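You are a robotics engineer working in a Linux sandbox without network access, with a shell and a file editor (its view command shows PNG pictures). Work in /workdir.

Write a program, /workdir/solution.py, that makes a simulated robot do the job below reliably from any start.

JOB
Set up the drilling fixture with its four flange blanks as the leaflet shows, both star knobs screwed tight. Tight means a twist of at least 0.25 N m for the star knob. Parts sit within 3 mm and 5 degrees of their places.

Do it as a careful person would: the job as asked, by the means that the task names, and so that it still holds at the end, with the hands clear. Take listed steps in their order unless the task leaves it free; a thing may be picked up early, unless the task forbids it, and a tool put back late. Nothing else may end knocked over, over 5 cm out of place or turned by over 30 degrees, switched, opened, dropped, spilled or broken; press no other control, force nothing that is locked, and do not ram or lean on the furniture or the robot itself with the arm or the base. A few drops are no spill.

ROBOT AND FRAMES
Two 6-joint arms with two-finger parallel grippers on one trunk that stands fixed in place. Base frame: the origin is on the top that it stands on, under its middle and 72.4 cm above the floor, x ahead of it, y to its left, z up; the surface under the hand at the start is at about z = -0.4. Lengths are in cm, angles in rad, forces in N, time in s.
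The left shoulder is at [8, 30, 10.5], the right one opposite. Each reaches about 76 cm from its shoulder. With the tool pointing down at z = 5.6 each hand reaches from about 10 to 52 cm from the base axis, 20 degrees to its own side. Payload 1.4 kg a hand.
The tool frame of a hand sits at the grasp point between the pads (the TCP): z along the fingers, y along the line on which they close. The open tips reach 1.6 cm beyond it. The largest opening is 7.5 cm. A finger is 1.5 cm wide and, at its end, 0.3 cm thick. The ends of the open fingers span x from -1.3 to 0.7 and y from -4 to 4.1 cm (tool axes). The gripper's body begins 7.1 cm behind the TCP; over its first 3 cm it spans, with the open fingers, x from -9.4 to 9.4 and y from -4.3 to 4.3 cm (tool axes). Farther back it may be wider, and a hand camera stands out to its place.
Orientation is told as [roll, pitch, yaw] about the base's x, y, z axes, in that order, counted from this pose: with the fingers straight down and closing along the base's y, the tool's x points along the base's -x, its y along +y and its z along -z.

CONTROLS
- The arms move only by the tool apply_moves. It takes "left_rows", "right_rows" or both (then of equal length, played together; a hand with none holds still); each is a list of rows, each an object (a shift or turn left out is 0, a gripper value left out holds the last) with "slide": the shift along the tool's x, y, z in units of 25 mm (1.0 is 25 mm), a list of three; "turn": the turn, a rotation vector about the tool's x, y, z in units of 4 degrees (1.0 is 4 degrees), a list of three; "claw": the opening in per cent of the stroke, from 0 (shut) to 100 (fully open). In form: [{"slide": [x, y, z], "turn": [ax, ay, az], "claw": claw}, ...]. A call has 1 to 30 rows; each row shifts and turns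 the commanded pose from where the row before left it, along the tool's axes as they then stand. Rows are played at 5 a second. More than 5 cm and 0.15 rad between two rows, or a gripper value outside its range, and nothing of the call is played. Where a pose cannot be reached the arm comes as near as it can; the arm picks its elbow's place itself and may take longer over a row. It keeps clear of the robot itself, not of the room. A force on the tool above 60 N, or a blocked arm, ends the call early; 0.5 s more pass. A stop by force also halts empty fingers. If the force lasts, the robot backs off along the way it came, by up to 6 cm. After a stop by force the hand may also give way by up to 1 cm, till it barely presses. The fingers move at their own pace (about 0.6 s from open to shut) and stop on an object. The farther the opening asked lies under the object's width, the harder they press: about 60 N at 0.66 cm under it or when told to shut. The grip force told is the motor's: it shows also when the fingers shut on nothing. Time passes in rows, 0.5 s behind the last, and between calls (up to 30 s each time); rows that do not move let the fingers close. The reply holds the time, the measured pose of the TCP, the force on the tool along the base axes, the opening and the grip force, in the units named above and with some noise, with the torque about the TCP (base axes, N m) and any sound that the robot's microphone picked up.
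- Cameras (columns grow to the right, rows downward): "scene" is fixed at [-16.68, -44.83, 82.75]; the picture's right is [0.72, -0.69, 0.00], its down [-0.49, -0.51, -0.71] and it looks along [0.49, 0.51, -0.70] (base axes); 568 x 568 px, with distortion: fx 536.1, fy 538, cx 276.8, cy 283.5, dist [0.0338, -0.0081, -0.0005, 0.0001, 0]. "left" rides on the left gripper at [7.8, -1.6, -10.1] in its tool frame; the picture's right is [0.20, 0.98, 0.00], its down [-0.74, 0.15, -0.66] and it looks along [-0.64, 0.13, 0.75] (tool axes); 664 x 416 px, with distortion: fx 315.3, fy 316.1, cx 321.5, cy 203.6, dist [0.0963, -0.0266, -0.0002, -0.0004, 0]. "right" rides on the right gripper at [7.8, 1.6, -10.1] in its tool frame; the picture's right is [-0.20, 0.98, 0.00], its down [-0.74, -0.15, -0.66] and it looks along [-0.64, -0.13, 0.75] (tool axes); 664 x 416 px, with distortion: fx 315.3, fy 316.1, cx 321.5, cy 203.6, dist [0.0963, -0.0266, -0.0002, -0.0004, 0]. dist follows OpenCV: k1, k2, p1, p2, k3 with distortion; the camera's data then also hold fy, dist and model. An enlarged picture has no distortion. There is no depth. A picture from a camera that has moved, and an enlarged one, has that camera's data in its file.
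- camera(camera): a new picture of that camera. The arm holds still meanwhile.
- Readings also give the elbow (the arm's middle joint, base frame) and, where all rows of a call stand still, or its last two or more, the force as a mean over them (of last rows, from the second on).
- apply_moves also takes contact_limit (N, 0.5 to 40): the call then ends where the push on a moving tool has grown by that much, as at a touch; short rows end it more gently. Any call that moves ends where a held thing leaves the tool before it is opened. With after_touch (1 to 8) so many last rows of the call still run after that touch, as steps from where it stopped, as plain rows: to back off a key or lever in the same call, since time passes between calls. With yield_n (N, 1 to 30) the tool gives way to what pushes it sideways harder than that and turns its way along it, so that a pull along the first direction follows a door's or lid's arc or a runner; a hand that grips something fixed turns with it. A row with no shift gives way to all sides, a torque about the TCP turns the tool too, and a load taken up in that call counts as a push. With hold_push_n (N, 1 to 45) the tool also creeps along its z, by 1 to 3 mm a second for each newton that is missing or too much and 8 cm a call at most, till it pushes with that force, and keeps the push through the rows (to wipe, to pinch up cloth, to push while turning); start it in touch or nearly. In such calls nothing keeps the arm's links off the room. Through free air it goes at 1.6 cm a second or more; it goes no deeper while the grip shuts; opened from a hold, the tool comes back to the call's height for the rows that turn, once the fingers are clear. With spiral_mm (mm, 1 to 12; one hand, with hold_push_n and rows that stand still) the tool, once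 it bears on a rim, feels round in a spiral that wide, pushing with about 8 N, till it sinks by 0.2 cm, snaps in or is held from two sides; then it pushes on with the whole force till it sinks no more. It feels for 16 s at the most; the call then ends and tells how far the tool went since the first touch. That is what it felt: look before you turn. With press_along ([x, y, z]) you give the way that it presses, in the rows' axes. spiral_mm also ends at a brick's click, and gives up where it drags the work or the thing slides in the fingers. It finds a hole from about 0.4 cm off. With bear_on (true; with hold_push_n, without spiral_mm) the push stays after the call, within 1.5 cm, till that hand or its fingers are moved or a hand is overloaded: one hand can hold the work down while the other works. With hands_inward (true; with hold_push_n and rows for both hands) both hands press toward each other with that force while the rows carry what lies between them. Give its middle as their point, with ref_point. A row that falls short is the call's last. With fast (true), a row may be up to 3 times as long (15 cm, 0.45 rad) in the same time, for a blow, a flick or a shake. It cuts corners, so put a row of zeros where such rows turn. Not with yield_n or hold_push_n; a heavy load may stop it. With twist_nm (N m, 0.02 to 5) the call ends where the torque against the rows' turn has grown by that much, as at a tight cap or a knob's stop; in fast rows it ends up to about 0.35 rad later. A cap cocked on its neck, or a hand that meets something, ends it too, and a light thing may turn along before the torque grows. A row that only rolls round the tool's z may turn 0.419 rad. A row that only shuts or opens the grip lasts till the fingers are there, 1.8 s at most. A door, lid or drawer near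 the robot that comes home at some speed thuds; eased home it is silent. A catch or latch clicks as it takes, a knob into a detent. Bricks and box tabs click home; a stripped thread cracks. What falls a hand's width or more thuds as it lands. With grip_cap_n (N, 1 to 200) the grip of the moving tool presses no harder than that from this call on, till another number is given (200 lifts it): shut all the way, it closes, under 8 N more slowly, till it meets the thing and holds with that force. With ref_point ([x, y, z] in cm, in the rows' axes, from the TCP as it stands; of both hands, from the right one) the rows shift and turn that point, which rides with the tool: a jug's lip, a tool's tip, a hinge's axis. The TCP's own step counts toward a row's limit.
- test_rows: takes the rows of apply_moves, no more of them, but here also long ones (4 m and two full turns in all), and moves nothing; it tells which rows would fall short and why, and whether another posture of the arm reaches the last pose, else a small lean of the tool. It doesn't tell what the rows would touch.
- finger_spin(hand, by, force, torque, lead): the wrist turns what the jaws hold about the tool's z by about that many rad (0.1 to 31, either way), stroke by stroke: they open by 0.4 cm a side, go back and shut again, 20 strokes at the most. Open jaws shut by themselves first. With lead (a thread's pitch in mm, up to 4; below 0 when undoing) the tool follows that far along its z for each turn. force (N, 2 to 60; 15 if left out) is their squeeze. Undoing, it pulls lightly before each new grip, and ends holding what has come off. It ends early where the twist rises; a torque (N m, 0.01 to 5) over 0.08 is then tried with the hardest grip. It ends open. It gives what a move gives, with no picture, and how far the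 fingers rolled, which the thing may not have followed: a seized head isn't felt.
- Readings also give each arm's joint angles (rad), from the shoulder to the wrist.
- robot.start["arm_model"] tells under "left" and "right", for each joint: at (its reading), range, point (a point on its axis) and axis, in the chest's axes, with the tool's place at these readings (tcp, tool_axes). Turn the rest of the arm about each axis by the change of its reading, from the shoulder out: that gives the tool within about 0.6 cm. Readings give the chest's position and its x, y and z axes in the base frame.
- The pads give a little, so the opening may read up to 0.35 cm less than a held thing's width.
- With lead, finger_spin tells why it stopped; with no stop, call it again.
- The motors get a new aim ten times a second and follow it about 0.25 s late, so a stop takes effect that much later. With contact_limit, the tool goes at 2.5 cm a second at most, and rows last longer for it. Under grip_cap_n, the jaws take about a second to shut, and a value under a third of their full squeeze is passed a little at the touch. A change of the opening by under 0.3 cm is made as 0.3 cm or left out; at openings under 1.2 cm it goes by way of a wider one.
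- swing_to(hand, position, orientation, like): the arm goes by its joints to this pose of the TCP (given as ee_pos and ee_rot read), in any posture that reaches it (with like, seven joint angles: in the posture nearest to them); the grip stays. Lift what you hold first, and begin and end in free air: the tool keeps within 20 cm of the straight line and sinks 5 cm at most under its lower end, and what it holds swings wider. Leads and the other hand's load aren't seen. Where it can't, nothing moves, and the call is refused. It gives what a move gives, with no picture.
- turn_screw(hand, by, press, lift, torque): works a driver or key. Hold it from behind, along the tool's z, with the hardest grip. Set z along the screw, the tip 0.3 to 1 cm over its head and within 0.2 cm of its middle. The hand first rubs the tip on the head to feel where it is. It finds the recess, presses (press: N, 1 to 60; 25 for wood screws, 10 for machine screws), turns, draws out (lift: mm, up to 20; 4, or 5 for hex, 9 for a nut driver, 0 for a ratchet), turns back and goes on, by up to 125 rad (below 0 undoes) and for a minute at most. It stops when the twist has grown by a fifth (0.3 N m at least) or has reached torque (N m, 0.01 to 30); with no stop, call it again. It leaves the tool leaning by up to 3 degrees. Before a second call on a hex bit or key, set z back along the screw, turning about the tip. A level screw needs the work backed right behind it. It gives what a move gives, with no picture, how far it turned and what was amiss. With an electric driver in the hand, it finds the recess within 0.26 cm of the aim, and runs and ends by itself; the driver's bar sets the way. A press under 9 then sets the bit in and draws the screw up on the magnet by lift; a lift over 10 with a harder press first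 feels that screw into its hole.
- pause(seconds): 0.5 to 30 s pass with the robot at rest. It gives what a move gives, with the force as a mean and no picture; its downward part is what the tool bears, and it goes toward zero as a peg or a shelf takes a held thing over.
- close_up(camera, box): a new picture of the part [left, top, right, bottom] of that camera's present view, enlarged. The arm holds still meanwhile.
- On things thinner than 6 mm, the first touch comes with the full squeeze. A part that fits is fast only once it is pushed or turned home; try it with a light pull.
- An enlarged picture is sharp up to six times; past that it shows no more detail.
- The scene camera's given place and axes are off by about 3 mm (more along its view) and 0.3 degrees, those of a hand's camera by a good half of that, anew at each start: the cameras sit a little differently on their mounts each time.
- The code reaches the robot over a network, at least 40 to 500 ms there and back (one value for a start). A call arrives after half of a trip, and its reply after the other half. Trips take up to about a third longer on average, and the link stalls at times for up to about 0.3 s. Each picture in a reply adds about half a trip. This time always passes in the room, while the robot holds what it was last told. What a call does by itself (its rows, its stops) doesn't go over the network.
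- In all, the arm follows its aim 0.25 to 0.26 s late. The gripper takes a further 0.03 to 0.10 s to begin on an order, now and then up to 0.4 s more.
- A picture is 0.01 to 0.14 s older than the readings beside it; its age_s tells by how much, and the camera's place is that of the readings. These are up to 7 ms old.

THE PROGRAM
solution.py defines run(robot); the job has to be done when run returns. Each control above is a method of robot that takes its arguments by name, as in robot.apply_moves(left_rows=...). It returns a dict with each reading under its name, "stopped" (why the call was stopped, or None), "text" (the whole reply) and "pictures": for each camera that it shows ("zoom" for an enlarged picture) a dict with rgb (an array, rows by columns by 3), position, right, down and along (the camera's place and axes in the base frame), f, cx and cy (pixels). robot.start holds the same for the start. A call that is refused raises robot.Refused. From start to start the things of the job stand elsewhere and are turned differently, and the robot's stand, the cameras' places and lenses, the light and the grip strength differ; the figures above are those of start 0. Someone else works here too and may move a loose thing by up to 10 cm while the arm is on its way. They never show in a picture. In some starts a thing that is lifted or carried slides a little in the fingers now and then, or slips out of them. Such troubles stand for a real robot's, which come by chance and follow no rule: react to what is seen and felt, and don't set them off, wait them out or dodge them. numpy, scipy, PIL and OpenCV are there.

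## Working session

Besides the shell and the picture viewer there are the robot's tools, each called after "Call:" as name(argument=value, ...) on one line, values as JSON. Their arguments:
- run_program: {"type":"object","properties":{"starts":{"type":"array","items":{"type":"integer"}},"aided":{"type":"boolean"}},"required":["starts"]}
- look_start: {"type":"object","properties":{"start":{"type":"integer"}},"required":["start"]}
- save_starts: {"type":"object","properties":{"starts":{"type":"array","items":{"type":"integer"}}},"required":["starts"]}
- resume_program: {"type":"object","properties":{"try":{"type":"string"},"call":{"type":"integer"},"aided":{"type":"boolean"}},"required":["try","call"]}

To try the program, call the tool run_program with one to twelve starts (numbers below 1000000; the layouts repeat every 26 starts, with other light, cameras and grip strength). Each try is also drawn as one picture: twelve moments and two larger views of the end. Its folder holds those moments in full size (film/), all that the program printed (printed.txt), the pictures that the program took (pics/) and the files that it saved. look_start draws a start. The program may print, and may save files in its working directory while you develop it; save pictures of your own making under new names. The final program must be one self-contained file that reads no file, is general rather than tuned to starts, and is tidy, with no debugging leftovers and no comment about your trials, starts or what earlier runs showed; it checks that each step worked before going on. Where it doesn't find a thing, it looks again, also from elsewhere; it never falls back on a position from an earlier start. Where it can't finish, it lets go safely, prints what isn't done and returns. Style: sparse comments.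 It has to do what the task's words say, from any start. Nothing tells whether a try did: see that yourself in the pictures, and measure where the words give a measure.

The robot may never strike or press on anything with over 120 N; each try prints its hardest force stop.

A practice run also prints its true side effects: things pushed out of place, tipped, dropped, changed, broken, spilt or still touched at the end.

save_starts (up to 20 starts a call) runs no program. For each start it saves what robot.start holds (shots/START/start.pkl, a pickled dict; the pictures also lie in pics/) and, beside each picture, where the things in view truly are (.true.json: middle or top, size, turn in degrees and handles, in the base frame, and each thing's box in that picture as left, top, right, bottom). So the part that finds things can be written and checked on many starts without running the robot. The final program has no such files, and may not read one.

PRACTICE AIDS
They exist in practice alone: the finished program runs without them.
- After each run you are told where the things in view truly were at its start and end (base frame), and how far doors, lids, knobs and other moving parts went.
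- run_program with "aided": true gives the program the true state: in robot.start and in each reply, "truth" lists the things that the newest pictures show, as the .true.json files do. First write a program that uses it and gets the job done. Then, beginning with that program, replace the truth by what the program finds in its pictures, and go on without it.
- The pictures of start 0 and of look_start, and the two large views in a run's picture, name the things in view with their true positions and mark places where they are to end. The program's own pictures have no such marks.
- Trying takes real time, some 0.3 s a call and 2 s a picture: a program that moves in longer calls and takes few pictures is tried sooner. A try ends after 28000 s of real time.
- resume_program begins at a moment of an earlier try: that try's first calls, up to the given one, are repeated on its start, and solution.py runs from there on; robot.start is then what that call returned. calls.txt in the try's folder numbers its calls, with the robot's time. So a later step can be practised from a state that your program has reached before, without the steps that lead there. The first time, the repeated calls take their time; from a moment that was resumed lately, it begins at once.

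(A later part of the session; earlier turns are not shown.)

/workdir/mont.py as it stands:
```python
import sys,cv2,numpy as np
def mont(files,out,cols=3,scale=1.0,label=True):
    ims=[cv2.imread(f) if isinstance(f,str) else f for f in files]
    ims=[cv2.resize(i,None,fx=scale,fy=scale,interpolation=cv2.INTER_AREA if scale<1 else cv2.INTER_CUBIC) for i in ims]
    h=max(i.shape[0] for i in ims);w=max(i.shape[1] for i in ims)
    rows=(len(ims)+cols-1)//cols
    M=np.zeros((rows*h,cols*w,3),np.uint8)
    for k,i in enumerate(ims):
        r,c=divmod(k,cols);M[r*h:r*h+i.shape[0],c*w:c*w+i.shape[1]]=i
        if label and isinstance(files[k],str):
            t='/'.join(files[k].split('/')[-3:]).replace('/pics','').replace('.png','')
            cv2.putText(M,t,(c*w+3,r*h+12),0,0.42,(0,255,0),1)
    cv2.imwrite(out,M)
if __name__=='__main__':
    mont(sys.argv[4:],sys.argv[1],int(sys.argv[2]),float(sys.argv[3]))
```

```bash
cd /workdir && cat src/80_plan.py src/90_job.py src/95_run.py src/35_parts.py
```

```text
# ---------------------------------------------------------------- planning

# Width between the fingers, lowest height on the part that they may reach, greatest lean, price, roll.
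GRIPS = {'pin': [(3.1, 1.55, 180, 0, 0), (1.54, 2.5, 30, 8, 0)],
         'ball': [(2.2, 1.6, 180, 0, 0), (1.77, 3.55, 90, 4, 0), (1.19, 0.05, 180, 8, 0)],
         'puck': [(2.6, 2.2, 180, 0, 0)], 'spring': [(1.8, 1.5, 110, 0, 0)],
         'flange': [(3.2, 1.15, 45, 0, 0), (5.2, 0.15, 180, 4, 0)],
         'clamp': [(2.6, 0.7, 45, 0, 0), (2.6, 1.25, 30, 4, 0), (1.3, 1.2, 30, 4, 90), (2.6, 0.9, 30, 4, 180)],
         'washer': [(2.5, 0.1, 110, 0, 0)], 'knob': [(3.85, 1.05, 180, 0, 0)]}
LAYING_TILTS = {'pin': (0, 51, 128), 'ball': (0, 96), 'puck': (0, 90), 'spring': (0, 90), 'flange': (0, 55, 132),
                'clamp': (0, 50, 112), 'washer': (0, 50), 'knob': (0, 48, 90)}
TIP_CORNERS = np.array([(0.57, 0, 1.6), (-0.57, 0, 1.6)])
NEVER, RELAY_PRICE = 1e4, 10


def spun(pose, count):
    return pose @ frame(R=about(2, 2 * PI * np.arange(count) / count))


def upright(pose):
    return frame(pose[:3, 3], turn_onto(pose[:3, 2], EZ) @ pose[:3, :3])


@functools.lru_cache(None)
def holds(kind, awkward=False):
    """The ways to hold a part: its poses in the tool's frame, the widths to be spanned and the prices.

    Awkward holds, canted or off the middle, serve where a part is too near or too far for the others.
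    """
    found = []
    cants = np.arange(-0.5, 0.51, 0.125) if awkward else [0]
    offsets = (-4.5, -2.5, 0, 2.5, 4.5) if awkward and kind == 'clamp' else [0]
    for (width, floor, most, price, roll), lean, cant, offset in itertools.product(
            GRIPS[kind], np.arange(-172.5, 181, 7.5), cants, offsets):
        if abs(lean) <= most + 8 * awkward:
            R = about(1, PI + lean * DEG)
            pad = np.array([0.2 * np.sin(lean * DEG) - 0.15, 0, 1.15])
            pivot = pad + (0.55 - max(0.4, ((pad - TIP_CORNERS) @ R[:, 2]).max())) * R[:, 2]
            rolled = frame(1.25 * EZ, about(0, roll * DEG)) @ frame(-1.25 * EZ)
            pose = frame(pivot, R @ about(0, cant)) @ frame([offset, 0, -floor - 0.55]) @ rolled
            found.append((pose, max(width, 2.2), price + min(abs(lean - 4) / 28, 1.8) ** 2 + 25 * abs(cant) ** 0.7 + 1.5 * abs(offset)))
    return tuple(np.array(column) for column in zip(*found))


class Site:
    """A pose in which a part lies or is to lie; the hand comes down on it from 'rise' above."""
    care = 0

    def __init__(self, kind, pose, thing=None):
        self.kind, self.pose, self.thing = kind, pose, thing
        self.rise = apply(pose, SOLIDS[kind].hull)[:, 2].max() - self.centre()[2] + 2.0

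    def centre(self):
        return apply(self.pose, SOLIDS[self.kind].middle)

    def poses(self):
        """The poses that are as good as this one by the part's symmetry."""
        if self.kind == 'clamp' or self.kind == 'knob' and self.thing:
            return spun(self.pose, 2 if self.kind == 'clamp' else 8)
        axis = self.pose[:3, 2]
        level = unit(np.cross(EZ, axis) + 1e-6 * np.cross(axis, EX))
        return spun(frame(self.pose[:3, 3], np.array([np.cross(level, axis), level, axis]).T), 24)


def way_out(tools):
    """The steepest direction in which open fingers can leave what lies between them."""
    return unit(EZ - tools[..., :3, 1] * tools[..., 2:3, 1])


def crowding(spheres, blocks):
    """For each set of spheres, a price for how near it comes to the blocks."""
    low, high = spheres[..., :3].min((0, 1)), spheres[..., :3].max((0, 1))
    price = np.zeros(len(spheres))
    for block in blocks:
        centre, extent = block.pose[:3, 3], abs(block.pose[:3, :3]) @ block.half[[0, -2, -1]]
        if (centre + extent + 4 > low).all() and (centre - extent - 4 < high).all():
            near = (abs(spheres[..., :3] - centre) < extent + spheres[..., 3:] + 1.2).all(-1)
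            gaps = np.full(near.shape, 1.2)
            gaps[near] = block.distance(spheres[near][:, :3]) - spheres[near][:, 3]
            gap = np.minimum(gaps.min(1), 1.2)
            price += 1.5 * (1.2 - gap) ** 2 + 150 * np.maximum(-gap, 0) + NEVER * (gap < -0.4)
    return price


def wary_hand(opening):
    """The hand with a margin that grows away from the fingertips."""
    spheres = hand_beads(opening)
    spheres[:, 3] += 0.045 * norm(spheres[:, [0, 2]] - [0, 1.6], axis=1)
    return spheres


def price_approach(arm, tools, widths, rise, blocks):
    """For each tool pose, the price of coming straight down onto it."""
    path = shifted(tools[:, None], np.array([0, 0.3, 0.6, 1])[:, None] * rise * way_out(tools)[:, None])
    joints, room = arm.solve(path)
    room = (room + [0, 0.005, 0.01, 0.02]).min(1)
    price = (np.maximum(0.25 - room, 0) / 0.11) ** 2 + 600 * np.maximum(0.06 - room, 0) + NEVER * (room < 0.015)
    price += 0.15 * (joints[:, 0, 4:] ** 2).sum(1)
    sight = beads(*np.outer([0.25, 0.8], arm.calibration.mount[:3, 3] - EZ) + EZ, 0.7, 6)
    for width in set(widths):
        some = np.flatnonzero((price < NEVER) & (widths == width))
        if len(some):
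            price[some] += crowding(placed(path[some], wary_hand(width + 1.0)).reshape(len(some), -1, 4), blocks)
            some = some[price[some] < NEVER]
        if len(some):
            price[some] += np.minimum(crowding(placed(path[some], sight).reshape(len(some), -1, 4), blocks), 2.5)
            gap = arm.body_clearance(joints[some][:, [0, 2, 3]], hand_beads(width + 1.0), blocks).min(1)
            price[some] += 3 * np.maximum(2.3 - gap, 0) ** 3 + NEVER * (gap < 0.1)
    for failed in arm.failures:
        price += 10 * np.exp(-(norm(tools[:, :3, 3] - failed[:3, 3], axis=1) / 3) ** 2 -
                             norm(tools[:, :3, :3] - failed[:3, :3], axis=(1, 2)) ** 2 / 0.4)
    return price


def price_site(arm, site, hold_poses, widths):
    """For each way to hold the part, the least price of the site and the tool pose that has it."""
    tools = site.poses()[None] @ inverse(hold_poses)[:, None]
    prices = np.full(tools.shape[:2], NEVER)
    sensible = (tools[..., 2, 2] < -0.33) & ((abs(tools[..., 2, 1]) < 0.73) | (site.kind == 'clamp'))
    blocks = arm.room.blocks(without=[site.thing])
    prices[sensible] = price_approach(arm, tools[sensible], np.broadcast_to(widths[:, None], prices.shape)[sensible],
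                                      site.rise, blocks) + 20 * tools[sensible][:, 2, 1] ** 2
    prices += site.care * np.maximum(tools[..., 2, 2] + 0.8, 0)
    return prices.min(1), tools[np.arange(len(tools)), prices.argmin(1)]


def cheapest(*moves):
    return min(moves, key=lambda move: move.price)


class Planner:
    """Finds the cheapest ways to carry parts between sites in the room as it is now."""

    def __init__(self, rig, awkward=False):
        self.rig, self.room, self.awkward = rig, rig.room, awkward
        self.priced = functools.lru_cache(None)(lambda arm, site: price_site(arm, site, *holds(site.kind, awkward)[:2]))

    def carry(self, source, target):
        poses, widths, prices = holds(source.kind, self.awkward)
        best = SimpleNamespace(price=NEVER)
        for arm in self.rig.arms:
            taking, tools = self.priced(arm, source)
            some = np.argsort(prices + taking)[:min(50, (taking < 100).sum())]
            if len(some):
                total = (prices + taking)[some] + price_site(arm, target, poses[some], widths[some])[0]
                k = some[total.argmin()]
                if total.min() < best.price:
                    best = SimpleNamespace(price=total.min(), arm=arm, source=source, target=target,
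                                           hold=poses[k], width=widths[k], tool=tools[k], awkward=self.awkward)
        return best

    def free_sites(self, kind, tilts, count):
        """Poses on the bare table between the arms' bases and the furniture."""
        room, rng, solid = self.room, self.rig.random, SOLIDS[kind]
        corners = np.array([arm.true.base for arm in self.rig.arms] + [*apply(room.plate, [(-32, 4, 0), (32, 4, 0)])])
        spots = rng.dirichlet([0.8] * 4, 20 * count) @ corners * [1, 1, 0] + (room.level + 0.5) * EZ
        gaps = clearance(np.c_[spots, np.full(len(spots), solid.reach)][:, None], room.blocks()[1:], 5.0)
        reach = cdist(spots[:, :2], corners[:2, :2])
        merits = gaps + rng.uniform(0, 3, len(gaps)) - 0.4 * np.maximum(18 - reach.min(1), 0)
        merits -= (np.arange(len(gaps)) % 3 > 0) * 0.3 * np.maximum(reach.max(1) - 46, 0)
        sites = []
        for spot_, tilt in zip(spots[np.argsort(-merits)[:count]], itertools.cycle(tilts)):
            R = about(2, rng.uniform(0, 2 * PI)) @ about(0, tilt * DEG)
            height = 1.0 * (kind == 'clamp' and tilt > 90) - (solid.hull @ R[2]).min()
            sites.append(Site(kind, frame(spot_ - R @ solid.middle * [1, 1, 0] + height * EZ, R)))
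        return sites

    def relay(self, source, seats, then):
        """The move to a place on the table from which the part is easier to fit."""
        tilt = angle_between(source.pose[:3, 2], EZ) / DEG
        tilts = [t for t in LAYING_TILTS[source.kind] if tilt - 105 < t < tilt + 20 or t == 51]
        best = SimpleNamespace(price=NEVER)
        for site in self.free_sites(source.kind, tilts, 24 * len(tilts)):
            move = self.carry(source, site)
            if move.price < best.price - 2:
                onward = min(then.carry(seat, site).price for seat in seats)
                hope = 60 - 20 * site.pose[2, 2] + 0.2 * norm(site.centre() - seats[0].centre())
                move.price += min(onward, hope) + 4 * (site.kind == 'pin' and site.pose[2, 2] > 0.9)
                best = cheapest(best, move)
        best.price += RELAY_PRICE
        return best


# ---------------------------------------------------------------- the job

# The leaflet's steps: part, places, height above the plate, and the seat's depth and slack.
STEPS = [('pin', PIN_HOLES, -1.4, 1.4, 0), ('ball', [BALL_HOLE], -1.4, 1.4, 0), ('puck', [PUCK_HOLE], -1.4, 1.4, 0),
         ('spring', STUDS, 0, STUD_HEIGHT, 0.45), ('flange', PIN_HOLES, 1.0, 1.3, 0.05),
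         ('clamp', STUDS, 2.6, STUD_HEIGHT - 3.2, 0.05), ('washer', STUDS, 4.5, STUD_HEIGHT - 4.5, 0.35),
         ('knob', STUDS, THREAD_START, STUD_HEIGHT - THREAD_START, 0.1)]


def next_move(survey, seats):
    """The best move toward filling the seats: straight there, by way of the table, or of a part that is in the way."""
    rig = survey.rig
    planner, loose = Planner(rig), [site_of(rig.room, thing) for thing in rig.room.loose]
    sources = [site for site in loose if site.kind == seats[0].kind]
    sources = [site for site in sources if rig.room.over_plate(site.centre())] or sources
    if not sources:
        raise Trouble('no %s is to be found' % seats[0].kind)
    moves = [[planner.carry(source, seat) for seat in seats] for source in sources]
    pairs = zip(*linear_sum_assignment([[min(move.price, 40) for move in row] for row in moves]))
    best = min((moves[i][j] for i, j in pairs), key=lambda move: move.price + 2 * (move.price < NEVER and move.arm.parked))
    if best.price > 22:
        best = cheapest(best, *(planner.relay(source, seats, planner) for source in sources))
    if best.price > 30:
        best = cheapest(best, *(Planner(rig, awkward=True).relay(source, seats, planner) for source in sources))
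    if best.price > 90:
        for site in loose:
            if 0 < min(norm(site.centre() - other.centre()) for other in sources + seats) < SOLIDS[site.kind].reach + 5:
                move = cheapest(*(planner.carry(site, to) for to in planner.free_sites(site.kind, LAYING_TILTS[site.kind], 12)))
                move.price += 70
                best = cheapest(best, move)
    if best.price >= NEVER:
        for source in sources:
            survey.refute(source.thing)
        raise Trouble('no %s can be taken to its place' % seats[0].kind)
    return best


def lay_aside(survey, arm):
    sites = Planner(arm.rig).free_sites(arm.held.kind, LAYING_TILTS[arm.held.kind], 40)
    put_down(survey, arm, min(sites, key=lambda site: price_site(
        arm, site, arm.held.pose[None], np.array([arm.opening]))[0][0] - 3 * site.pose[2, 2]), check=False)


def recover(survey, arm):
    """After a mishap: looks for a part that the hand has lost, or lays down one that it still has."""
    if arm.holds_on():
        lay_aside(survey, arm)
    elif arm.held:
        kind, arm.held, pose = arm.held.kind, None, arm.pose()
        survey.doubt(pose[:3, 3], 11)
        arm.glide([shifted(pose, max(arm.room.level + 7.5 - pose[2, 3], 0.5) * EZ)], free=False)
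        arm.travel(arm.q, arm.STROKE)
        survey.note(arm.look())
        survey.complete([kind], 5)


def fill(survey, seats):
    """Fits parts to the seats of one step, and strikes those off that are done."""
    rig = survey.rig
    for _ in range(4 * len(seats) + 14):
        try:
            for arm in rig.arms:
                recover(survey, arm)
            for seat, thing in itertools.product(list(seats), rig.room.loose):
                if seat.holds(thing) and seat in seats:
                    rig.room.fitted.append(Thing(seat.kind, seat.pose))
                    survey.forget(thing)
                    seats.remove(seat)
            if not seats:
                return
            if not any(thing.kind == seats[0].kind and thing.weight > survey.SURE for thing in rig.room.loose):
                survey.complete([seats[0].kind])
            move = next_move(survey, seats)
            move.arm.failures.append(move.tool)
            if approach(survey, move):
                pick(survey, move)
                if move.target in seats:
                    fit(survey, move.arm, move.target)
                    seats.remove(move.target)
                else:
                    put_down(survey, move.arm, move.target)
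            move.arm.failures.pop()
        except Trouble as trouble:
            print('Trying again:', trouble)
    if seats:
        raise Trouble('a %s could not be fitted' % seats[0].kind)


def stand_clear(survey, arm):
    """Lays down what the hand still holds and takes the arm out of the way."""
    for _ in range(3):
        with contextlib.suppress(Trouble):
            if arm.holds_on():
                lay_aside(survey, arm)
            if not arm.parked:
                arm.park()


def run(robot):
    rig, survey, tight = Rig(robot), None, 0
    try:
        survey = look_round(rig)
        for kind, places, *measures in STEPS:
            fill(survey, [Seat(rig.room.plate, kind, at, *measures) for at in places])
        for knob in [thing for thing in rig.room.fitted if thing.kind == 'knob']:
            print('A star knob is tight at %.2f N m.' % Turner(rig, knob).tighten())
            tight += 1
    except Trouble as trouble:
        left = {kind: count - sum(thing.kind == kind for thing in rig.room.fitted) for kind, count in COUNTS.items()}
        print('Stopped: %s.' % trouble)
        print('Not done:', ', '.join(['fit %d x %s' % (count, kind) for kind, count in left.items() if count] +
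                                     ['tighten %d x knob' % (COUNTS['knob'] - tight)]))
    for arm in rig.arms:
        stand_clear(survey, arm)


def star(tip, valley):
    share = np.array([-0.12, 0.12, 0.3, 0.5, 0.7])
    radii = np.tile([tip, tip, valley + 0.09, valley, valley + 0.09], 8)
    a = ((np.arange(8)[:, None] + share + 0.5) * PI / 4).ravel()
    return np.c_[radii * np.cos(a), radii * np.sin(a)]


RIM = 1
SHANK = [(0, 0), (0.45, 0, RIM), (0.595, 0.28), (0.595, 1.4, RIM)]
SOLIDS = {
    'pin': Solid(Turned(SHANK + [(1.595, 1.4, RIM), (1.595, 2.4, RIM), (0.775, 2.4, RIM), (0.775, 3.35),
                                 (0.575, 3.7, RIM), (0, 3.7)])),
    'ball': Solid(Turned(SHANK + [(1.095, 1.4, RIM), (1.095, 2.6, RIM), (0.4, 2.6, RIM), (0.4, 3.6), (0, 3.6)]),
                  Sphere(0.885, 4.3)),
    'puck': Solid(Turned(SHANK + [(1.295, 1.4, RIM), (1.295, 3.82), (1.235, 3.9, RIM), (0, 3.9)])),
    'spring': Solid(Turned([(0.59, 0), (0.91, 0.08, RIM), (0.91, 2.9), (0.865, 3.04, RIM), (0.59, 3.01, RIM)]),
                    spacing=0.15),
    'flange': Solid(Turned([(0.8, 0), (2.6, 0.06, RIM), (2.6, 0.9), (2.53, 0.99, RIM), (1.6, 1.06, RIM), (1.6, 2.1),
                            (1.52, 2.19, RIM), (0.87, 2.2, RIM)]), spacing=0.25),
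    'washer': Solid(Turned([(0.53, 0), (1.24, 0.05, RIM), (1.24, 0.7), (1.18, 0.79, RIM), (0.63, 0.8, RIM)]),
                    spacing=0.15),
    'knob': Solid(Prism(star(2.05, 1.7), 1.0, 2.28, [(0, 0, 0.545)]),
                  Turned([(0.5, 0), (1.095, 0, RIM), (1.095, 1.0), (0.5, 1.0)]), spacing=0.15),
    'clamp': Solid(Prism(rectangle(12, 2.6), 0.6, 1.9, [(0, 0, 0.555)], sharp=True),
                   *(Turned([(0, 0), (0.55, 0, RIM), (0.7, 0.6), (0, 0.6)], (x, 0)) for x in (-4.5, 4.5)), spacing=0.3),
}
LANDMARKS = {kind: Solid(*SOLIDS[kind].pieces, spacing=0.6) for kind in ('flange', 'puck')}

PLATE_SIZE, PLATE_HEIGHT, STUD_HEIGHT = (25.02, 17.02), 2.2, 6.97
PIN_HOLES = [(x, y) for x in (-7, 7) for y in (4.5, -4.5)]
BALL_HOLE, PUCK_HOLE = (0, -4.5), (0, 4.5)
HOLES = PIN_HOLES + [BALL_HOLE, PUCK_HOLE]
STUDS = [(-7, 0), (7, 0)]
STUD = Solid(Turned([(0, 0), (0.485, 0, RIM), (0.485, STUD_HEIGHT - 0.15), (0.42, STUD_HEIGHT, RIM), (0, STUD_HEIGHT)]),
             spacing=0.4)
PLATE = Solid(Prism(rectangle(*PLATE_SIZE), -PLATE_HEIGHT, 0, [(x, y, 0.595) for x, y in HOLES]), spacing=0.6)
PLATE.blocks.append(slab(31, 3, -PLATE_HEIGHT, -0.3))
LUG = np.array(list(itertools.product((12.5, 15.1), (-1.3, 1.3), (-PLATE_HEIGHT, -1.1))))
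LEAFLET_SLOPE = 60 * DEG
LEAFLET = Solid(Prism(rectangle(42, 29.7) + [0, 14.85], -0.05, 0), spacing=1.0)
LEAFLET.blocks = [slab(44, 31, -1, 0.7, (0, 15.5)), slab(44, 18, -9, 0, (0, 15)), slab(44, 8, -22, 0, (0, 15))]
BOARDS = [(Solid(Prism(rectangle(19.05, 12), 0, 1.98), spacing=0.6), -1),
          (Solid(Prism(rectangle(14, 9.6), 0, 1.2), spacing=0.6), 1)]
```

```bash
cd /workdir && cat src/70_spot.py
```

```text
# ---------------------------------------------------------------- finding the parts

RESTING_TILTS = {'pin': (0, 25, 51, 90, 128, 180), 'ball': (0, 96), 'puck': (0, 90, 180), 'spring': (0, 90),
                 'flange': (0, 25, 90, 132, 180), 'washer': (0, 30, 90), 'knob': (0, 48, 90, 180),
                 'clamp': (0, 39, 90, 180)}
DIRECTIONS = 12


def coarse_scale(kind):
    return 5 if kind == 'clamp' else 9


@functools.lru_cache(None)
def templates(kind, elevation, distance):
    """A part's edges in all its resting poses, seen from the south: column, row and direction of each point."""
    solid, turns, cells, sizes = SOLIDS[kind], [], [], []
    R = about(0, -PI / 2 - elevation * DEG)
    view = View(np.zeros((201, 201, 1), np.uint8), coarse_scale(kind) * distance, (100, 100), frame(-distance * R[:, 2], R))
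    for tilt in RESTING_TILTS[kind]:
        headings = range(0, 360, {'clamp': 6, 'ball': 8, 'pin': 10}.get(kind, 15))
        if tilt in (0, 180):
            headings = {'clamp': range(0, 180, 6), 'knob': range(0, 45, 9)}.get(kind, [0])
        for heading in headings:
            turn = about(2, heading * DEG) @ about(0, tilt * DEG)
            _, uv, across = outline(view, solid, frame(-turn @ solid.middle, turn))
            direction = np.round(np.arctan2(across[:, 1], across[:, 0]) / PI * DIRECTIONS) % DIRECTIONS
            turns.append(turn)
            cells.append(np.c_[np.round(uv - 100), direction][np.linspace(0, len(uv) - 1, 64).astype(int)])
            sizes.append(len(uv) * solid.spacing)
    return np.array(turns), np.array(cells, np.int32), np.array(sizes)


def edge_layers(crop):
    """At half the crop's size: how clearly an edge of each direction passes each pixel."""
    strength = norm(crop.slopes(), axis=2)
    clear = strength / (1 + 0.5 * strength + 0.5 * cv2.dilate(strength, np.ones((3, 3), np.uint8)))
    a = 2 * PI * np.arange(DIRECTIONS) / DIRECTIONS
    layers = np.maximum(crop.slopes() @ np.float32([np.cos(a), np.sin(a)]) / (strength[..., None] + 1e-6), 0) ** 2
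    layers = cv2.dilate(layers * clear[..., None], np.ones((3, 3), np.uint8))
    layers = cv2.GaussianBlur(layers, (0, 0), 1.3)[::2, ::2]
    return layers - 0.5 * cv2.GaussianBlur(layers, (0, 0), 4)


def guesses(crop, layers, kind, reach):
    """The resting poses of a part that match the middle of the crop best, with their merits."""
    scale = coarse_scale(kind)
    sight, distance = crop.pose[:3, 2], crop.f / scale / 2
    turns, cells, sizes = templates(kind, 7 * round(np.arcsin(-sight[2]) / DEG / 7), 18 if distance < 30 else 70)
    way = np.arange(-int(reach * scale), int(reach * scale) + 1)
    spots = np.array([(u, v) for u in way for v in way[u % 2::2]]) + crop.centre.astype(int) // 2
    stride = np.array([DIRECTIONS, DIRECTIONS * layers.shape[1], 1], np.int32)
    scores = np.array([layers.take((spots @ stride[:2])[:, None] + c @ stride, mode='clip').mean(1) for c in cells])
    merits = (scores.max(1) - 0.12 + 0.04 * (turns[:, 2, 2] > 0.99)) * sizes ** 0.5
    bearing = about(2, np.arctan2(crop.pose[1, 0], crop.pose[0, 0]))
    found = []
    for k in np.argsort(-merits)[:16]:
        R = bearing @ turns[k]
        if scores[k].max() > 0.2 and all(angle_between(R[:, 2], pose[:3, 2]) > 0.4 for _, _, pose in found):
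            middle = crop.pose[:3, 3] + distance * crop.rays(2 * spots[scores[k].argmax()])
            found.append((merits[k], kind, frame(middle - R @ SOLIDS[kind].middle, R)))
    return found[:6 if kind == 'pin' else 3]


def grounded(room, solid, pose, eye):
    """The poses along the line of sight in which the solid rests on the table, a board or the fixture."""
    middle = apply(pose, solid.middle)
    ray = (middle - eye) / (middle - eye)[2]
    lowest = apply(pose, solid.hull)[:, 2].min()
    tops = [thing.blocks()[0] for thing in room.furniture if thing.kind in ('plate', 'board')]

    def depth(top, level):
        return top.distance(np.r_[(middle + ray * (level - lowest))[:2], top.pose[2, 3]])

    levels = [top.pose[2, 3] + top.half[2] for top in tops]
    levels = [level for top, level in zip(tops, levels) if depth(top, level) < -0.2]
    if not levels or all(depth(top, room.level) > 0 for top in tops):
        levels.append(room.level)
    for level in room.plate[2, 3] + np.array([1, 2, 3.2, 4.5, 6]):
        if room.gap_to_fitted(apply(pose, solid.hull) + ray * (level - lowest) - 0.5 * EZ) < 0.4:
            levels.append(level)
    return [shifted(pose, ray * (level - lowest)) for level in levels]


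def swayed(solid, pose, x):
    """The pose shifted, and turned about the solid's middle, along the base's axes."""
    R = rot(x[3:6]) @ pose[:3, :3]
    return frame(apply(pose, solid.middle) + x[:3] - R @ solid.middle, R)


def colours(view, thing):
    """Lower quartile, median and upper quartile of the thing's tones; lightness counts from its surroundings."""
    middle = apply(inverse(view.pose), thing.centre())
    way = np.linspace(-1.4, 1.4, 27) * thing.solid.reach
    uv = view.pixels(middle + np.array(list(itertools.product(way, way, [0]))))
    uv = uv[view.shows(uv)]
    back = inverse(thing.pose)
    behind = view.pose[:3, 3] + view.rays(uv) * (middle[2] + 2 * thing.solid.reach)
    own = thing.solid.hides(apply(back, behind), apply(back, view.pose[:3, 3]))
    if own.all() or not own.any():
        return np.zeros((3, 3))
    tones = sample(view.tones(1.0), uv)
    return np.percentile(tones[own] - [np.percentile(tones[~own, 0], 70), 0, 0], [20, 50, 80], axis=0).T


def looks_like(view, thing):
    light, red, yellow = colours(view, thing)
    grey = -0.25 < yellow[0] < 0.27 and -0.17 < red[0] < 0.24
    return {'pin': grey and light[0] < -0.12, 'puck': yellow[2] > 0.5 and 0.1 < red[2] < 0.7,
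            'spring': yellow[0] > 0.6 and red[1] < 0.6, 'knob': red[0] > 0.27 and red[1] > 0.75 * yellow[1],
            'clamp': yellow[1] < -0.14 and red[0] < -0.05, 'washer': grey and light[1] > -0.75,
            'ball': grey and light[1] > -1, 'flange': grey and light[1] > -0.9}[thing.kind]


def refit(view, thing, covers, sigma=(0.5, 0.5, 0.3, 0.12, 0.12, 0.2), span=0.3, last_width=None):
    """Fits a part's pose to the picture; 'score' is the share of its edges that are there."""
    solid, pose = thing.solid, thing.pose
    scale = view.f / norm(thing.centre() - view.pose[:3, 3])
    fit = fit_edges(lambda x: staged(view, view.pose, [Thing(thing.kind, swayed(solid, pose, x))], covers),
                    sigma, span * scale, last_width=last_width or max(0.9, 0.045 * scale))
    found = Thing(thing.kind, swayed(solid, pose, fit.x))
    found.score, found.eye = fit.weakest, view.pose[:3, 3]
    found.shown = fit.count / max(len(solid.edges(apply(inverse(found.pose), view.pose[:3, 3]))[0]), 1)
    evidence = fit.weakest - 0.25 + 0.05 * (found.pose[2, 2] > 0.95)
    facing = abs(found.pose[:3, 2] @ unit(found.eye - found.centre()))
    if facing < 0.3 and thing.kind == 'washer' or facing > 0.93 and thing.kind == 'ball':
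        evidence *= 0.4
    found.merit = evidence * (fit.count * solid.spacing) ** 0.5
    found.quality = evidence * min(found.shown, 1) ** 2
    return found


def identify(room, view, point, kinds, reach=1.7):
    """The part that the picture shows near the point, if any."""
    crop = view.facing(point, reach + 3.3, 18)
    layers = edge_layers(crop)
    found = [(*guess, crop) for kind in kinds if kind != 'clamp' for guess in guesses(crop, layers, kind, reach)]
    if 'clamp' in kinds and (len(kinds) == 1 or np.percentile(crop.tones(1.0)[60:-60, 60:-60, 2], 15) < -0.12):
        crop = view.facing(point, 13, 10)
        found += [(*guess, crop) for guess in guesses(crop, edge_layers(crop), 'clamp', 6.5)]
    found = [guess for guess in found if guess[0] > 1.7 or looks_like(guess[3], Thing(*guess[1:3]))]
    found.sort(key=lambda guess: -guess[0])
    scale = np.clip(view.f / norm(point - view.pose[:3, 3]), 12, 24)
    best = None
    for merit, kind, guess, _ in found[:8]:
        if merit < 0.55 * found[0][0]:
            break
        for pose in grounded(room, SOLIDS[kind], guess, view.pose[:3, 3]):
            near = view.facing(Thing(kind, pose).centre(), 1.4 * SOLIDS[kind].reach, scale)
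            thing = refit(near, Thing(kind, pose), room.near(Thing(kind, pose)))
            if ((best is None or thing.merit > best.merit) and room.has_room_for(thing) and
                    (thing.score > 0.68 or looks_like(near, thing))):
                best = thing
    if best:
        best.quality *= min(1, view.f / norm(point - view.pose[:3, 3]) / 12)
    return best


def notable_points(room, view):
    """Places on the table where edges of many directions meet."""
    scale = view.f / norm(view.on_level(np.array(view.free.shape[::-1]) * [0.5, 0.4], room.level) - view.pose[:3, 3])
    field = view.edge_field(0.7)
    found = np.zeros((0, 3))
    for blur in (0.9 * max(scale, 6), 0.55 * max(scale, 6)):
        variety = cv2.GaussianBlur(norm(field, axis=2), (0, 0), blur) - norm(cv2.GaussianBlur(field, (0, 0), blur), axis=2)
        variety -= np.median(variety[view.free > 0]) if view.free.any() else 0
        peaks = np.argwhere((variety == cv2.dilate(variety, np.ones((5, 5)))) & (variety > 0.8 / max(blur, 9)))
        for peak in peaks[np.argsort(-variety[tuple(peaks.T)])]:
            point = view.on_level(peak[::-1], room.level + 1.5)
            if (norm(found - point, axis=1) > 1.8).all():
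                found = np.vstack([found, point])
    sharp = view.f / norm(found - view.pose[:3, 3], axis=1) > 5
    return found[sharp & room.is_open(found)]


def in_line(view, thing, point, margin):
    """Whether the point lies before or behind the thing."""
    hull = cv2.convexHull(np.float32(view.project(apply(thing.pose, thing.solid.hull))))
    inward = cv2.pointPolygonTest(hull, tuple(view.project(point)), True)
    return inward > -margin * view.f / norm(point - view.pose[:3, 3])


def unexplained(room, view):
    """A copy of the view without the edges of the fixture and its fitted parts."""
    things = fixture(room.plate) + room.fitted
    scale = view.f / norm(room.plate[:3, 3] + 2 * EZ - view.pose[:3, 3])
    fit = fit_edges(lambda x: staged(view, nudged(view.pose, x), things), [0.2] * 3 + [0.008] * 3, 0.25 * scale,
                    last_width=max(0.07 * scale, 1))
    view = View(view.rgb, view.f, view.centre, view.pose, view.free.copy())
    back = view.pose @ inverse(nudged(view.pose, fit.x))
    for _, _, solid, pose, others in staged(view, view.pose, [Thing(t.kind, back @ t.pose, t.solid) for t in things]):
        _, uv, across = outline(view, solid, pose, others)
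        for middle, along in zip(uv, across[:, ::-1] * [1, -1] * solid.spacing * scale / 2):
            cv2.polylines(view.free, [np.int32(np.round([middle - along, middle + along]))], False, 0, int(0.22 * scale) + 1)
    return view


def fixture_points(room, view, kind):
    """Places all over the fixture at which a part may have come to rest."""
    columns, rows = (4, 2) if kind == 'clamp' else (8, 5)
    spots = list(itertools.product(*((np.arange(n) / n + 0.5 / n - 0.5) * side for n, side in zip((columns, rows), PLATE_SIZE))))
    points = []
    for column_ in apply(room.plate, [[(x, y, z) for z in (6, 4.3, 2.8, 0.8)] for x, y in spots + STUDS]):
        points += [point + 0.7 * EZ for point in column_[:-1] if room.gap_to_fitted(point) < 1][:1] + [column_[-1]]
    points = np.array(points)
    inside = (abs(view.project(points) / view.free.shape[::-1] - 0.5) < 0.5).all(1)
    return points[inside & (apply(inverse(view.pose), points)[:, 2] > 8)]


def search(room, view, points, kinds, known, least):
    """The parts that the picture shows near the points, besides the known ones."""
    found, kept = [], []
    for point in points:
        if not any(in_line(view, thing, point, 0.6) for thing in known):
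            thing = identify(room, view, point, kinds)
            if thing and thing.score > least and thing.shown > 0.3:
                found.append(thing)
    for thing in sorted(found, key=lambda t: -t.merit):
        if not any(in_line(view, other, thing.centre(), 0.1) for other in [*known, *kept]):
            kept.append(thing)
    return kept
```

```bash
cd /workdir && cat t_det.py | head -50; cat dev.py; cat exp/dbg.py exp/full.py; nproc
```

```text
import os;os.environ['OPENBLAS_NUM_THREADS']='1'
from dev import *
from multiprocessing import Pool
cv2.setNumThreads(1)
def one(s):
    room,I,log=loadrun(f'runs/011_start{s}');T=[t for t in I['truth'].values() if t['name'] in KIND];C=np.array([t['centre'] for t in T]);out=[];t0=time.time();miss=[]
    for i,e in enumerate(log):
        if e['tag'] not in sys.argv[1:]: continue
        v=room.bare(logview(e))
        F=search(room,v,list(SOLIDS)) if 't' not in e else [identify(room,v,np.array(e['t']['centre']),list(SOLIDS))]
        F=[f for f in F if f]
        if 't' not in e: miss+=[(KIND[t['name']],i) for t,c in zip(T,C) if v.shows(v.project(c+circle(2,0,9)[0])).all() and v.f/norm(c-v.pose[:3,3])>8 and not any(f.kind==KIND[t['name']] and norm(f.centre()-c)<3 for f in F)]
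        for f in F:
            d=norm(C-f.centre(),axis=1);t=T[d.argmin()] if d.min()<3 else None
            r=f.solid.reach*1.3;im=cv2.resize(draw(v.facing(f.centre(),r,48/r),[(f.solid,f.pose)],1,.7),(96,96))
            out.append(dict(s=s,i=i,tag=e['tag'],kind=f.kind,score=f.score,shown=f.shown,merit=f.merit,coarse=f.coarse,tones=f.tones,c=f.centre(),scale=v.f/norm(f.centre()-v.pose[:3,3]),tilt=angle_between(f.pose[:3,2],EZ)/DEG,t=t,ok=t is not None and KIND[t['name']]==f.kind,im=im))
    L=apply(inverse(room.plate),C)
    print(s,'%.0fs'%(time.time()-t0),miss,L.min(0)[:2].round(),L.max(0)[:2].round(),flush=True);return out
if __name__=='__main__':
    with Pool(2) as p: R=sum(p.map(one,RUNS),[])
    pickle.dump(R,open(f'/tmp/det_{sys.argv[1]}.pkl','wb'))
import sys;sys.path.insert(0,'/workdir')
from lib import *
from mont import mont
import pickle,time,json,glob,os
np.set_printoptions(precision=3,suppress=True,linewidth=170)
def mkview(p): return View(p['rgb'],p['f'],(p['cx'],p['cy']),camera_pose(p))
def draw(view,items,scale=1,gamma=0.8,col=(0,255,0),text=None):
    im=cv2.resize((255*(view.rgb[...,::-1]/255.)**gamma).astype(np.uint8),None,fx=scale,fy=scale,interpolation=cv2.INTER_CUBIC)
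    for it in items:
        _,uv,n=outline(view,it[0],it[1],it[2] if len(it)>2 else ())
        for u in (uv+.5)*scale-.5: cv2.circle(im,tuple(np.round(u*16).astype(int)),12,col,-1,cv2.LINE_AA,4)
    if text: 
        for i,t in enumerate(text.split('\n')): cv2.putText(im,t,(2,11+12*i),0,.4,(0,0,0),3);cv2.putText(im,t,(2,11+12*i),0,.4,(255,255,255),1)
    return im
def rawview(S):
    K=np.array([[S['f'],0,S['cx']],[0,S['fy'],S['cy']],[0,0,1]]);K2=K.copy();K2[1,1]=K[0,0]
    return View(cv2.undistort(S['rgb'],K,np.array(S['dist']),None,K2),S['f'],(S['cx'],S['cy']),camera_pose(S))
def eepose(r,h): return frame(r[h+'_ee_pos'],Rotation.from_euler('xyz',r[h+'_ee_rot']).as_matrix()@TOOL_DOWN)
class Still:
    """Offline stand-in that crops the start pictures."""
    class Refused(Exception): pass
    def __init__(s,n): s.start=pickle.load(open(f'/workdir/shots/{n}/start.pkl','rb'))
    def close_up(s,camera,box):
        v=rawview(s.start['pictures'][camera]);l,t,r,b=map(int,box)
        return {'pictures':{'zoom':dict(rgb=v.rgb[t:b,l:r],f=v.f,cx=v.centre[0]-l,cy=v.centre[1]-t)}}
def loadview(f):
    p=json.load(open(f[:-3]+'json'));p['rgb']=cv2.imread(f)[...,::-1].copy();return mkview(p)
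KIND={'locating pin':'pin','flange blank':'flange','tooling ball':'ball','brass setting puck':'puck','lift spring':'spring','bridge clamp':'clamp','thick washer':'washer','star knob':'knob'}
def logview(e): return View(cv2.imdecode(e['png'],1),e['f'],e['c'],e['pose'],cv2.imdecode(e['free'],0))
def loadrun(d):
    log=pickle.load(open(d+'/log.pkl','rb'));I=log[0];room=Room();room.plate=I['plate'];room.level=room.plate[2,3]-PLATE_HEIGHT
    room.furniture=fixture(room.plate)+[Thing('leaflet',I['furn'][3],LEAFLET)]+[Thing('board',p,b[0]) for p,b in zip(I['furn'][4:],BOARDS)]
    return room,I,log[1:]
RUNS=[0,1,3,8,13,14,15,17,19,24]
exec(open('/workdir/exp/state.py').read())
def offline(f):
    S=pickle.load(open(f,'rb'))
    if S.get('start') is None: S['start']=pickle.load(open(os.path.dirname(f)+'/survey.pkl','rb'))['start']
    return load_state(SimpleNamespace(),S)
def pic(run,n):
    calls=[int(l.split()[0]) for l in open(f'/workdir/runs/{run}/calls.txt') if 'close_up' in l]
    fs=sorted(glob.glob(f'/workdir/runs/{run}/pics/*_zoom.png'),key=lambda f:int(os.path.basename(f).split('_')[0]))
    return fs[calls.index(n)] if n in calls and calls.index(n)<len(fs) else None
def at(run,n):
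    """state at close_up call n: rig, survey, arm that moved last, its view"""
    ks=sorted(int(os.path.basename(f)[1:-4]) for f in glob.glob(f'/workdir/runs/{run}/s[0-9]*.pkl'));k=max([x for x in ks if x<n] or ks[:1])
    S=pickle.load(open(f'/workdir/runs/{run}/s{k}.pkl','rb'));S['start']=pickle.load(open(f'/workdir/runs/{run}/survey.pkl','rb'))['start'];rig,s=load_state(SimpleNamespace(),S)
    for m in pickle.load(open(f'/workdir/runs/{run}/moves.pkl','rb')):
        if m['n']<n: a=rig.arms[m['arm']=='right'];a.heading=np.clip(a.heading+(m['q1']-m['q0'])/.006,-1,1);a.q=m['q1'];a.opening=m.get('open',4.5);a.bias=0*a.bias
    f=pic(run,n)
    if not f: return rig,s,a,None
    v=loadview(f);v.pose=a.pose()@a.calibration.mount
    return rig,s,a,a.masked(v)
import re
class Dbg:
    """Logs calls and overlays while developing."""
    def __init__(s,rig,limit=1200,troubles=5):
        s.t0=time.time();s.limit=limit;s.tr=0;import builtins
        def pr(*a,**k):
            if k: return builtins.print(*a,**k)
            s.log('PRINT',*a);str(a[0]).startswith('Trying') or builtins.print(' '.join(map(str,a))[-400:]);s.tr+=str(a[0]).startswith('Trying')
            if s.tr>troubles: s.tr=-99;raise RuntimeError('too many troubles')
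        globals()['print']=pr
        s.rig=rig;s.f=open('log.txt','w',buffering=1);s.n=0;s.time=0;s.k=0;s.truth=[];s.fits=[];os.makedirs('ov',exist_ok=True);np.set_printoptions(precision=3,suppress=True,linewidth=200)
        call=rig.call
        def spy(c,**k):
            r=call(c,**k);s.n+=1;s.time=r.get('time',s.time);s.truth=r.get('truth',s.truth)
            if 'time' in r: s.reply=r
            if time.time()-s.t0>s.limit: raise RuntimeError('time limit')
            if r.get('stopped'): s.log('STOP',r['stopped'])
            for l in r.get('text','').split('\n'):
                if c!='close_up' and l and not re.match('time|(left|right)_(ee|con|mean|torq|open|grasp|joint|elb)|chest|stopped|.* joints allow|stops so far|hardest press',l): s.log('TEXT',l[:200])
            return r
        rig.call=spy
    def log(s,*a): print(s.n,'%.0fs'%s.time,*[' '.join(str(x).replace('[',' ').replace(']',';').split()) if isinstance(x,np.ndarray) else x for x in a],file=s.f)
    def show(s,view,things,text):
        sc=240/max(view.rgb.shape[:2]) if view.rgb.shape[0]==view.rgb.shape[1] else 1
        im=cv2.resize((255*(view.rgb[...,::-1]/255.)**.7).astype(np.uint8),None,fx=sc,fy=sc,interpolation=cv2.INTER_CUBIC)
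        for t,c in things:
            for u in (outline(view,t.solid,t.pose,[(o.solid,o.pose) for o in c])[1]+.5)*sc-.5: cv2.circle(im,tuple(np.round(u*16).astype(int)),10,(0,255,0),-1,cv2.LINE_AA,4)
        t='%d %s'%(s.n,text);cv2.putText(im,t,(2,11),0,.4,(0,0,0),3);cv2.putText(im,t,(2,11),0,.4,(255,255,255),1)
        cv2.imwrite('ov/%04d_%s.jpg'%(s.n,text.split()[0]),im)
    def wrap(s,name,before=None,after=None,owner=None):
        f=getattr(owner,name) if owner else globals()[name]
        def g(*a,**k):
            try: before and before(*a,**k)
            except Exception as e: s.log('HOOK',name,repr(e))
            r=f(*a,**k)
            try: after and after(r,*a,**k)
            except Exception as e: s.log('HOOK',name,repr(e))
            return r
        if owner: setattr(owner,name,g)
        else: globals()[name]=g
    def hook(s):
        L=s.log;mm=lambda e:np.r_[e[:3]*10,e[3:]/DEG].round(1)
        def rf(r,view,thing,covers,*a,**k): s.all=getattr(s,'all',[]);s.all=s.all[:1]+s.all[1:][-60:]+[r];s.V={id(x):s.V[id(x)] for x in s.all[:-1]};s.V[id(r)]=(view,covers)
        s.wrap('refit',after=rf)
        def sh(r,tag):
            v,c=s.V[id(r)];s.show(v,[(r,c)],'%s %s %.2f %.1f'%(tag,r.kind,r.score,r.shown));s.fits.append(dict(n=s.n,tag=tag,kind=r.kind,pose=r.pose,png=cv2.imencode('.png',v.rgb)[1],free=cv2.imencode('.png',v.free)[1],f=v.f,c=v.centre,vpose=v.pose))
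        def spo(sv,a,t,f=globals()['spot']):
            s.all=[];p=t.centre();room=sv.room
            try: return f(sv,a,t)
            finally:
                r=([x for x in s.all if x.pose is t.pose]+s.all[:1])[0]
                L('  spot',r.kind,'%.2f %.2f'%(r.score,r.shown),'moved',(r.centre()-p).round(2),'tilt %.0f'%(angle_between(r.pose[:3,2],EZ)/DEG),'low %.2f'%(apply(r.pose,r.solid.hull)[:,2].min()-room.level));sh(r,'spot')
        globals()['spot']=spo
        lean=lambda h:np.arctan2(-h[0,2],-h[2,2])/DEG
        def pk(sv,m): s.move=m;L('PICK',m.source.kind,m.arm.name,m.source.centre().round(1),'lean %.0f w %.1f price %.1f'%(lean(m.hold),m.width,m.price),'->',apply(inverse(s.rig.room.plate),m.target.centre()).round(1))
        s.wrap('approach',before=pk)
        def mh0(arm): s.h0=arm.held.pose
        def mh(r,arm): s.last=[f for f in s.all if f.score==arm.held.score][-1];L('  held %.2f %.2f'%(s.last.score,s.last.shown),'change',mm(np.r_[arm.held.pose[:3,3]-s.h0[:3,3],rotvec(arm.held.pose[:3,:3]@s.h0[:3,:3].T)]),'vs plan',(10*(arm.held.pose[:3,3]-s.move.hold[:3,3])).round(1),'open',arm.opening);sh(s.last,'held')
        s.wrap('measure_held',mh0,mh)
        s.wrap('settle',after=lambda r,a,p,t:L('  settle',mm(difference(p,a.pose()))),owner=Arm)
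        def sp0(a,view,**k): s.p0=a.pose()
        def sp(r,a,view,**k):
            if not s.rig.room.unknown_height:
                L('    plate',r and '%.2f %d'%(r.score,r.count),'corr',mm(difference(s.p0,a.pose()))[:3],*(['off',mm(misfit(a,s.seat,s.seat.depth))] if a.held and getattr(s,'seat',0) else []))
                if not r or k.get('learn',True): s.show(view,[(t,s.rig.room.fitted) for t in fixture(s.rig.room.plate)],'plate')
        s.wrap('sight_plate',sp0,sp,owner=Arm)
        def en(a,seat): s.seat=seat
        s.wrap('engage',en)
        def ls(r,a,by): L('  lowered %.2f'%by,mm(misfit(a,s.seat,s.seat.depth)),'F',s.reply[a.name+'_contact_force'])
        s.wrap('lower_shoulder',after=ls)
        s.moves=[]
        def pl0(a,path,*x,**k): s.m0=dict(n=s.n,arm=a.name,q0=a.q,c0=a.command,cmd=np.array(path),lead=a.lead.copy(),want=vars(s).pop('want',None),held=bool(a.held))
        s.wrap('play',pl0,lambda r,a,*x,**k:s.moves.append(dict(s.m0,q1=a.q,open=a.opening,F=a.force)),owner=Arm)
        s.wrap('move',lambda a,path,*x:setattr(s,'want',np.array(path)),owner=Arm)
        s.sh=sh;s.mm=mm
        s.wrap('push_home',after=lambda r,a,seat:L('  SEATED',seat.kind,mm(misfit(a,seat,0)),'F',s.reply[a.name+'_contact_force']))
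        def ins(r,a,seat): L('  DONE %s %.2f %.2f'%(r.kind,r.score,r.shown),mm(difference(seat.pose,r.pose)));sh(r,'done')
        s.wrap('inspect',after=ins)
        s.wrap('note',after=lambda r,sv,v:L('  note',v.pose[:3,3].round(),sv.missing()),owner=Survey)
        s.wrap('reach',after=lambda r,t:L('REACH',t.arm.name,'lean %.0f stroke %.0f price %.1f gap %.2f'%(lean(t.stroke.hold),t.stroke.angle/DEG,t.stroke.price,t.gap())),owner=Turner)
        s.wrap('swing',after=lambda r,t,a,b,*x,**k:b>a and L('  swing %.2f twist %.2f'%(b,t.twist()),t.arm.opening,t.arm.force,'off',mm(difference(t.tools(b),t.arm.pose()))),owner=Turner)
        s.wrap('travel',after=lambda r,a,*x:L('  travel',a.name,'lag',(1000*(a.command-a.q)).round()),owner=Arm)
job=run
def run(robot):
    cv2.setNumThreads(1);t0=time.time();H=SimpleNamespace(survey=None);init=Rig.__init__
    def made(rig,robot):
        init(rig,robot);H.rig=rig;H.D=D=Dbg(rig,9000,24);D.hook()
        def looked(sv,rig):
            H.survey=sv;room=rig.room;pickle.dump(dump_state(rig,sv),open('survey.pkl','wb'));D.log('SURVEY missing',sv.missing(),'real %.0f'%(time.time()-t0))
            leaf=[t for t in room.furniture if t.kind=='leaflet'][0];v=rig.overlook(leaf.centre(),24);g=np.mgrid[29.7:0:150j,-21:21:210j]
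            a=sample(v.rgb,v.project(apply(leaf.pose,np.dstack([g[1],g[0],0*g[0]]))));v=rig.overlook(room.plate[:3,3],16);g=np.mgrid[0:-2.2:20j,-12.5:12.5:210j]
            b=sample(v.rgb,v.project(apply(room.plate,np.dstack([g[1],0*g[0]-8.5,g[0]]))));cv2.imwrite('leaf.jpg',np.vstack([a,b])[...,::-1])
        D.wrap('look_round',after=looked)
        D.wrap('next_move',lambda *a:pickle.dump(dump_state(rig,H.survey,False),open('s%d.pkl'%D.n,'wb')))
    Rig.__init__=made;N=int(os.getcwd().split('start')[-1].split('_')[0]);rng=np.random.default_rng(N)
    if N in ONLY: STEPS[:]=[s for s in STEPS if s[0] in ONLY[N]]
    drops=list(DROPS.get(N,[]));eng=engage
    def dropping(arm,seat):
        if seat.kind in drops:
            drops.remove(seat.kind);arm.glide([shifted(arm.pose(),2*EZ),shifted(arm.pose(),2*EZ+about(2,rng.uniform(0,7))[0]*rng.uniform(1,3.5))]);arm.grip(arm.opening+.8);arm.grip(0);raise Trouble('TEST DROP '+seat.kind)
        eng(arm,seat)
    globals()['engage']=dropping
    try:
        job(robot);cv2.imwrite('end.jpg',H.rig.overlook(H.rig.room.plate[:3,3]+2*EZ,15).rgb[...,::-1])
    except Exception: print(traceback.format_exc())
    if H.survey: pickle.dump(dump_state(H.rig,H.survey),open('state.pkl','wb'))
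    pickle.dump(H.D.fits,open('fits.pkl','wb'));pickle.dump(H.D.moves,open('moves.pkl','wb'));T=open('log.txt').read();print('real',round(time.time()-t0),'calls',H.D.n,'troubles',T.count('Trying'),'leant',T.count('leant'),'blocked',T.count('was blocked'))
2
```

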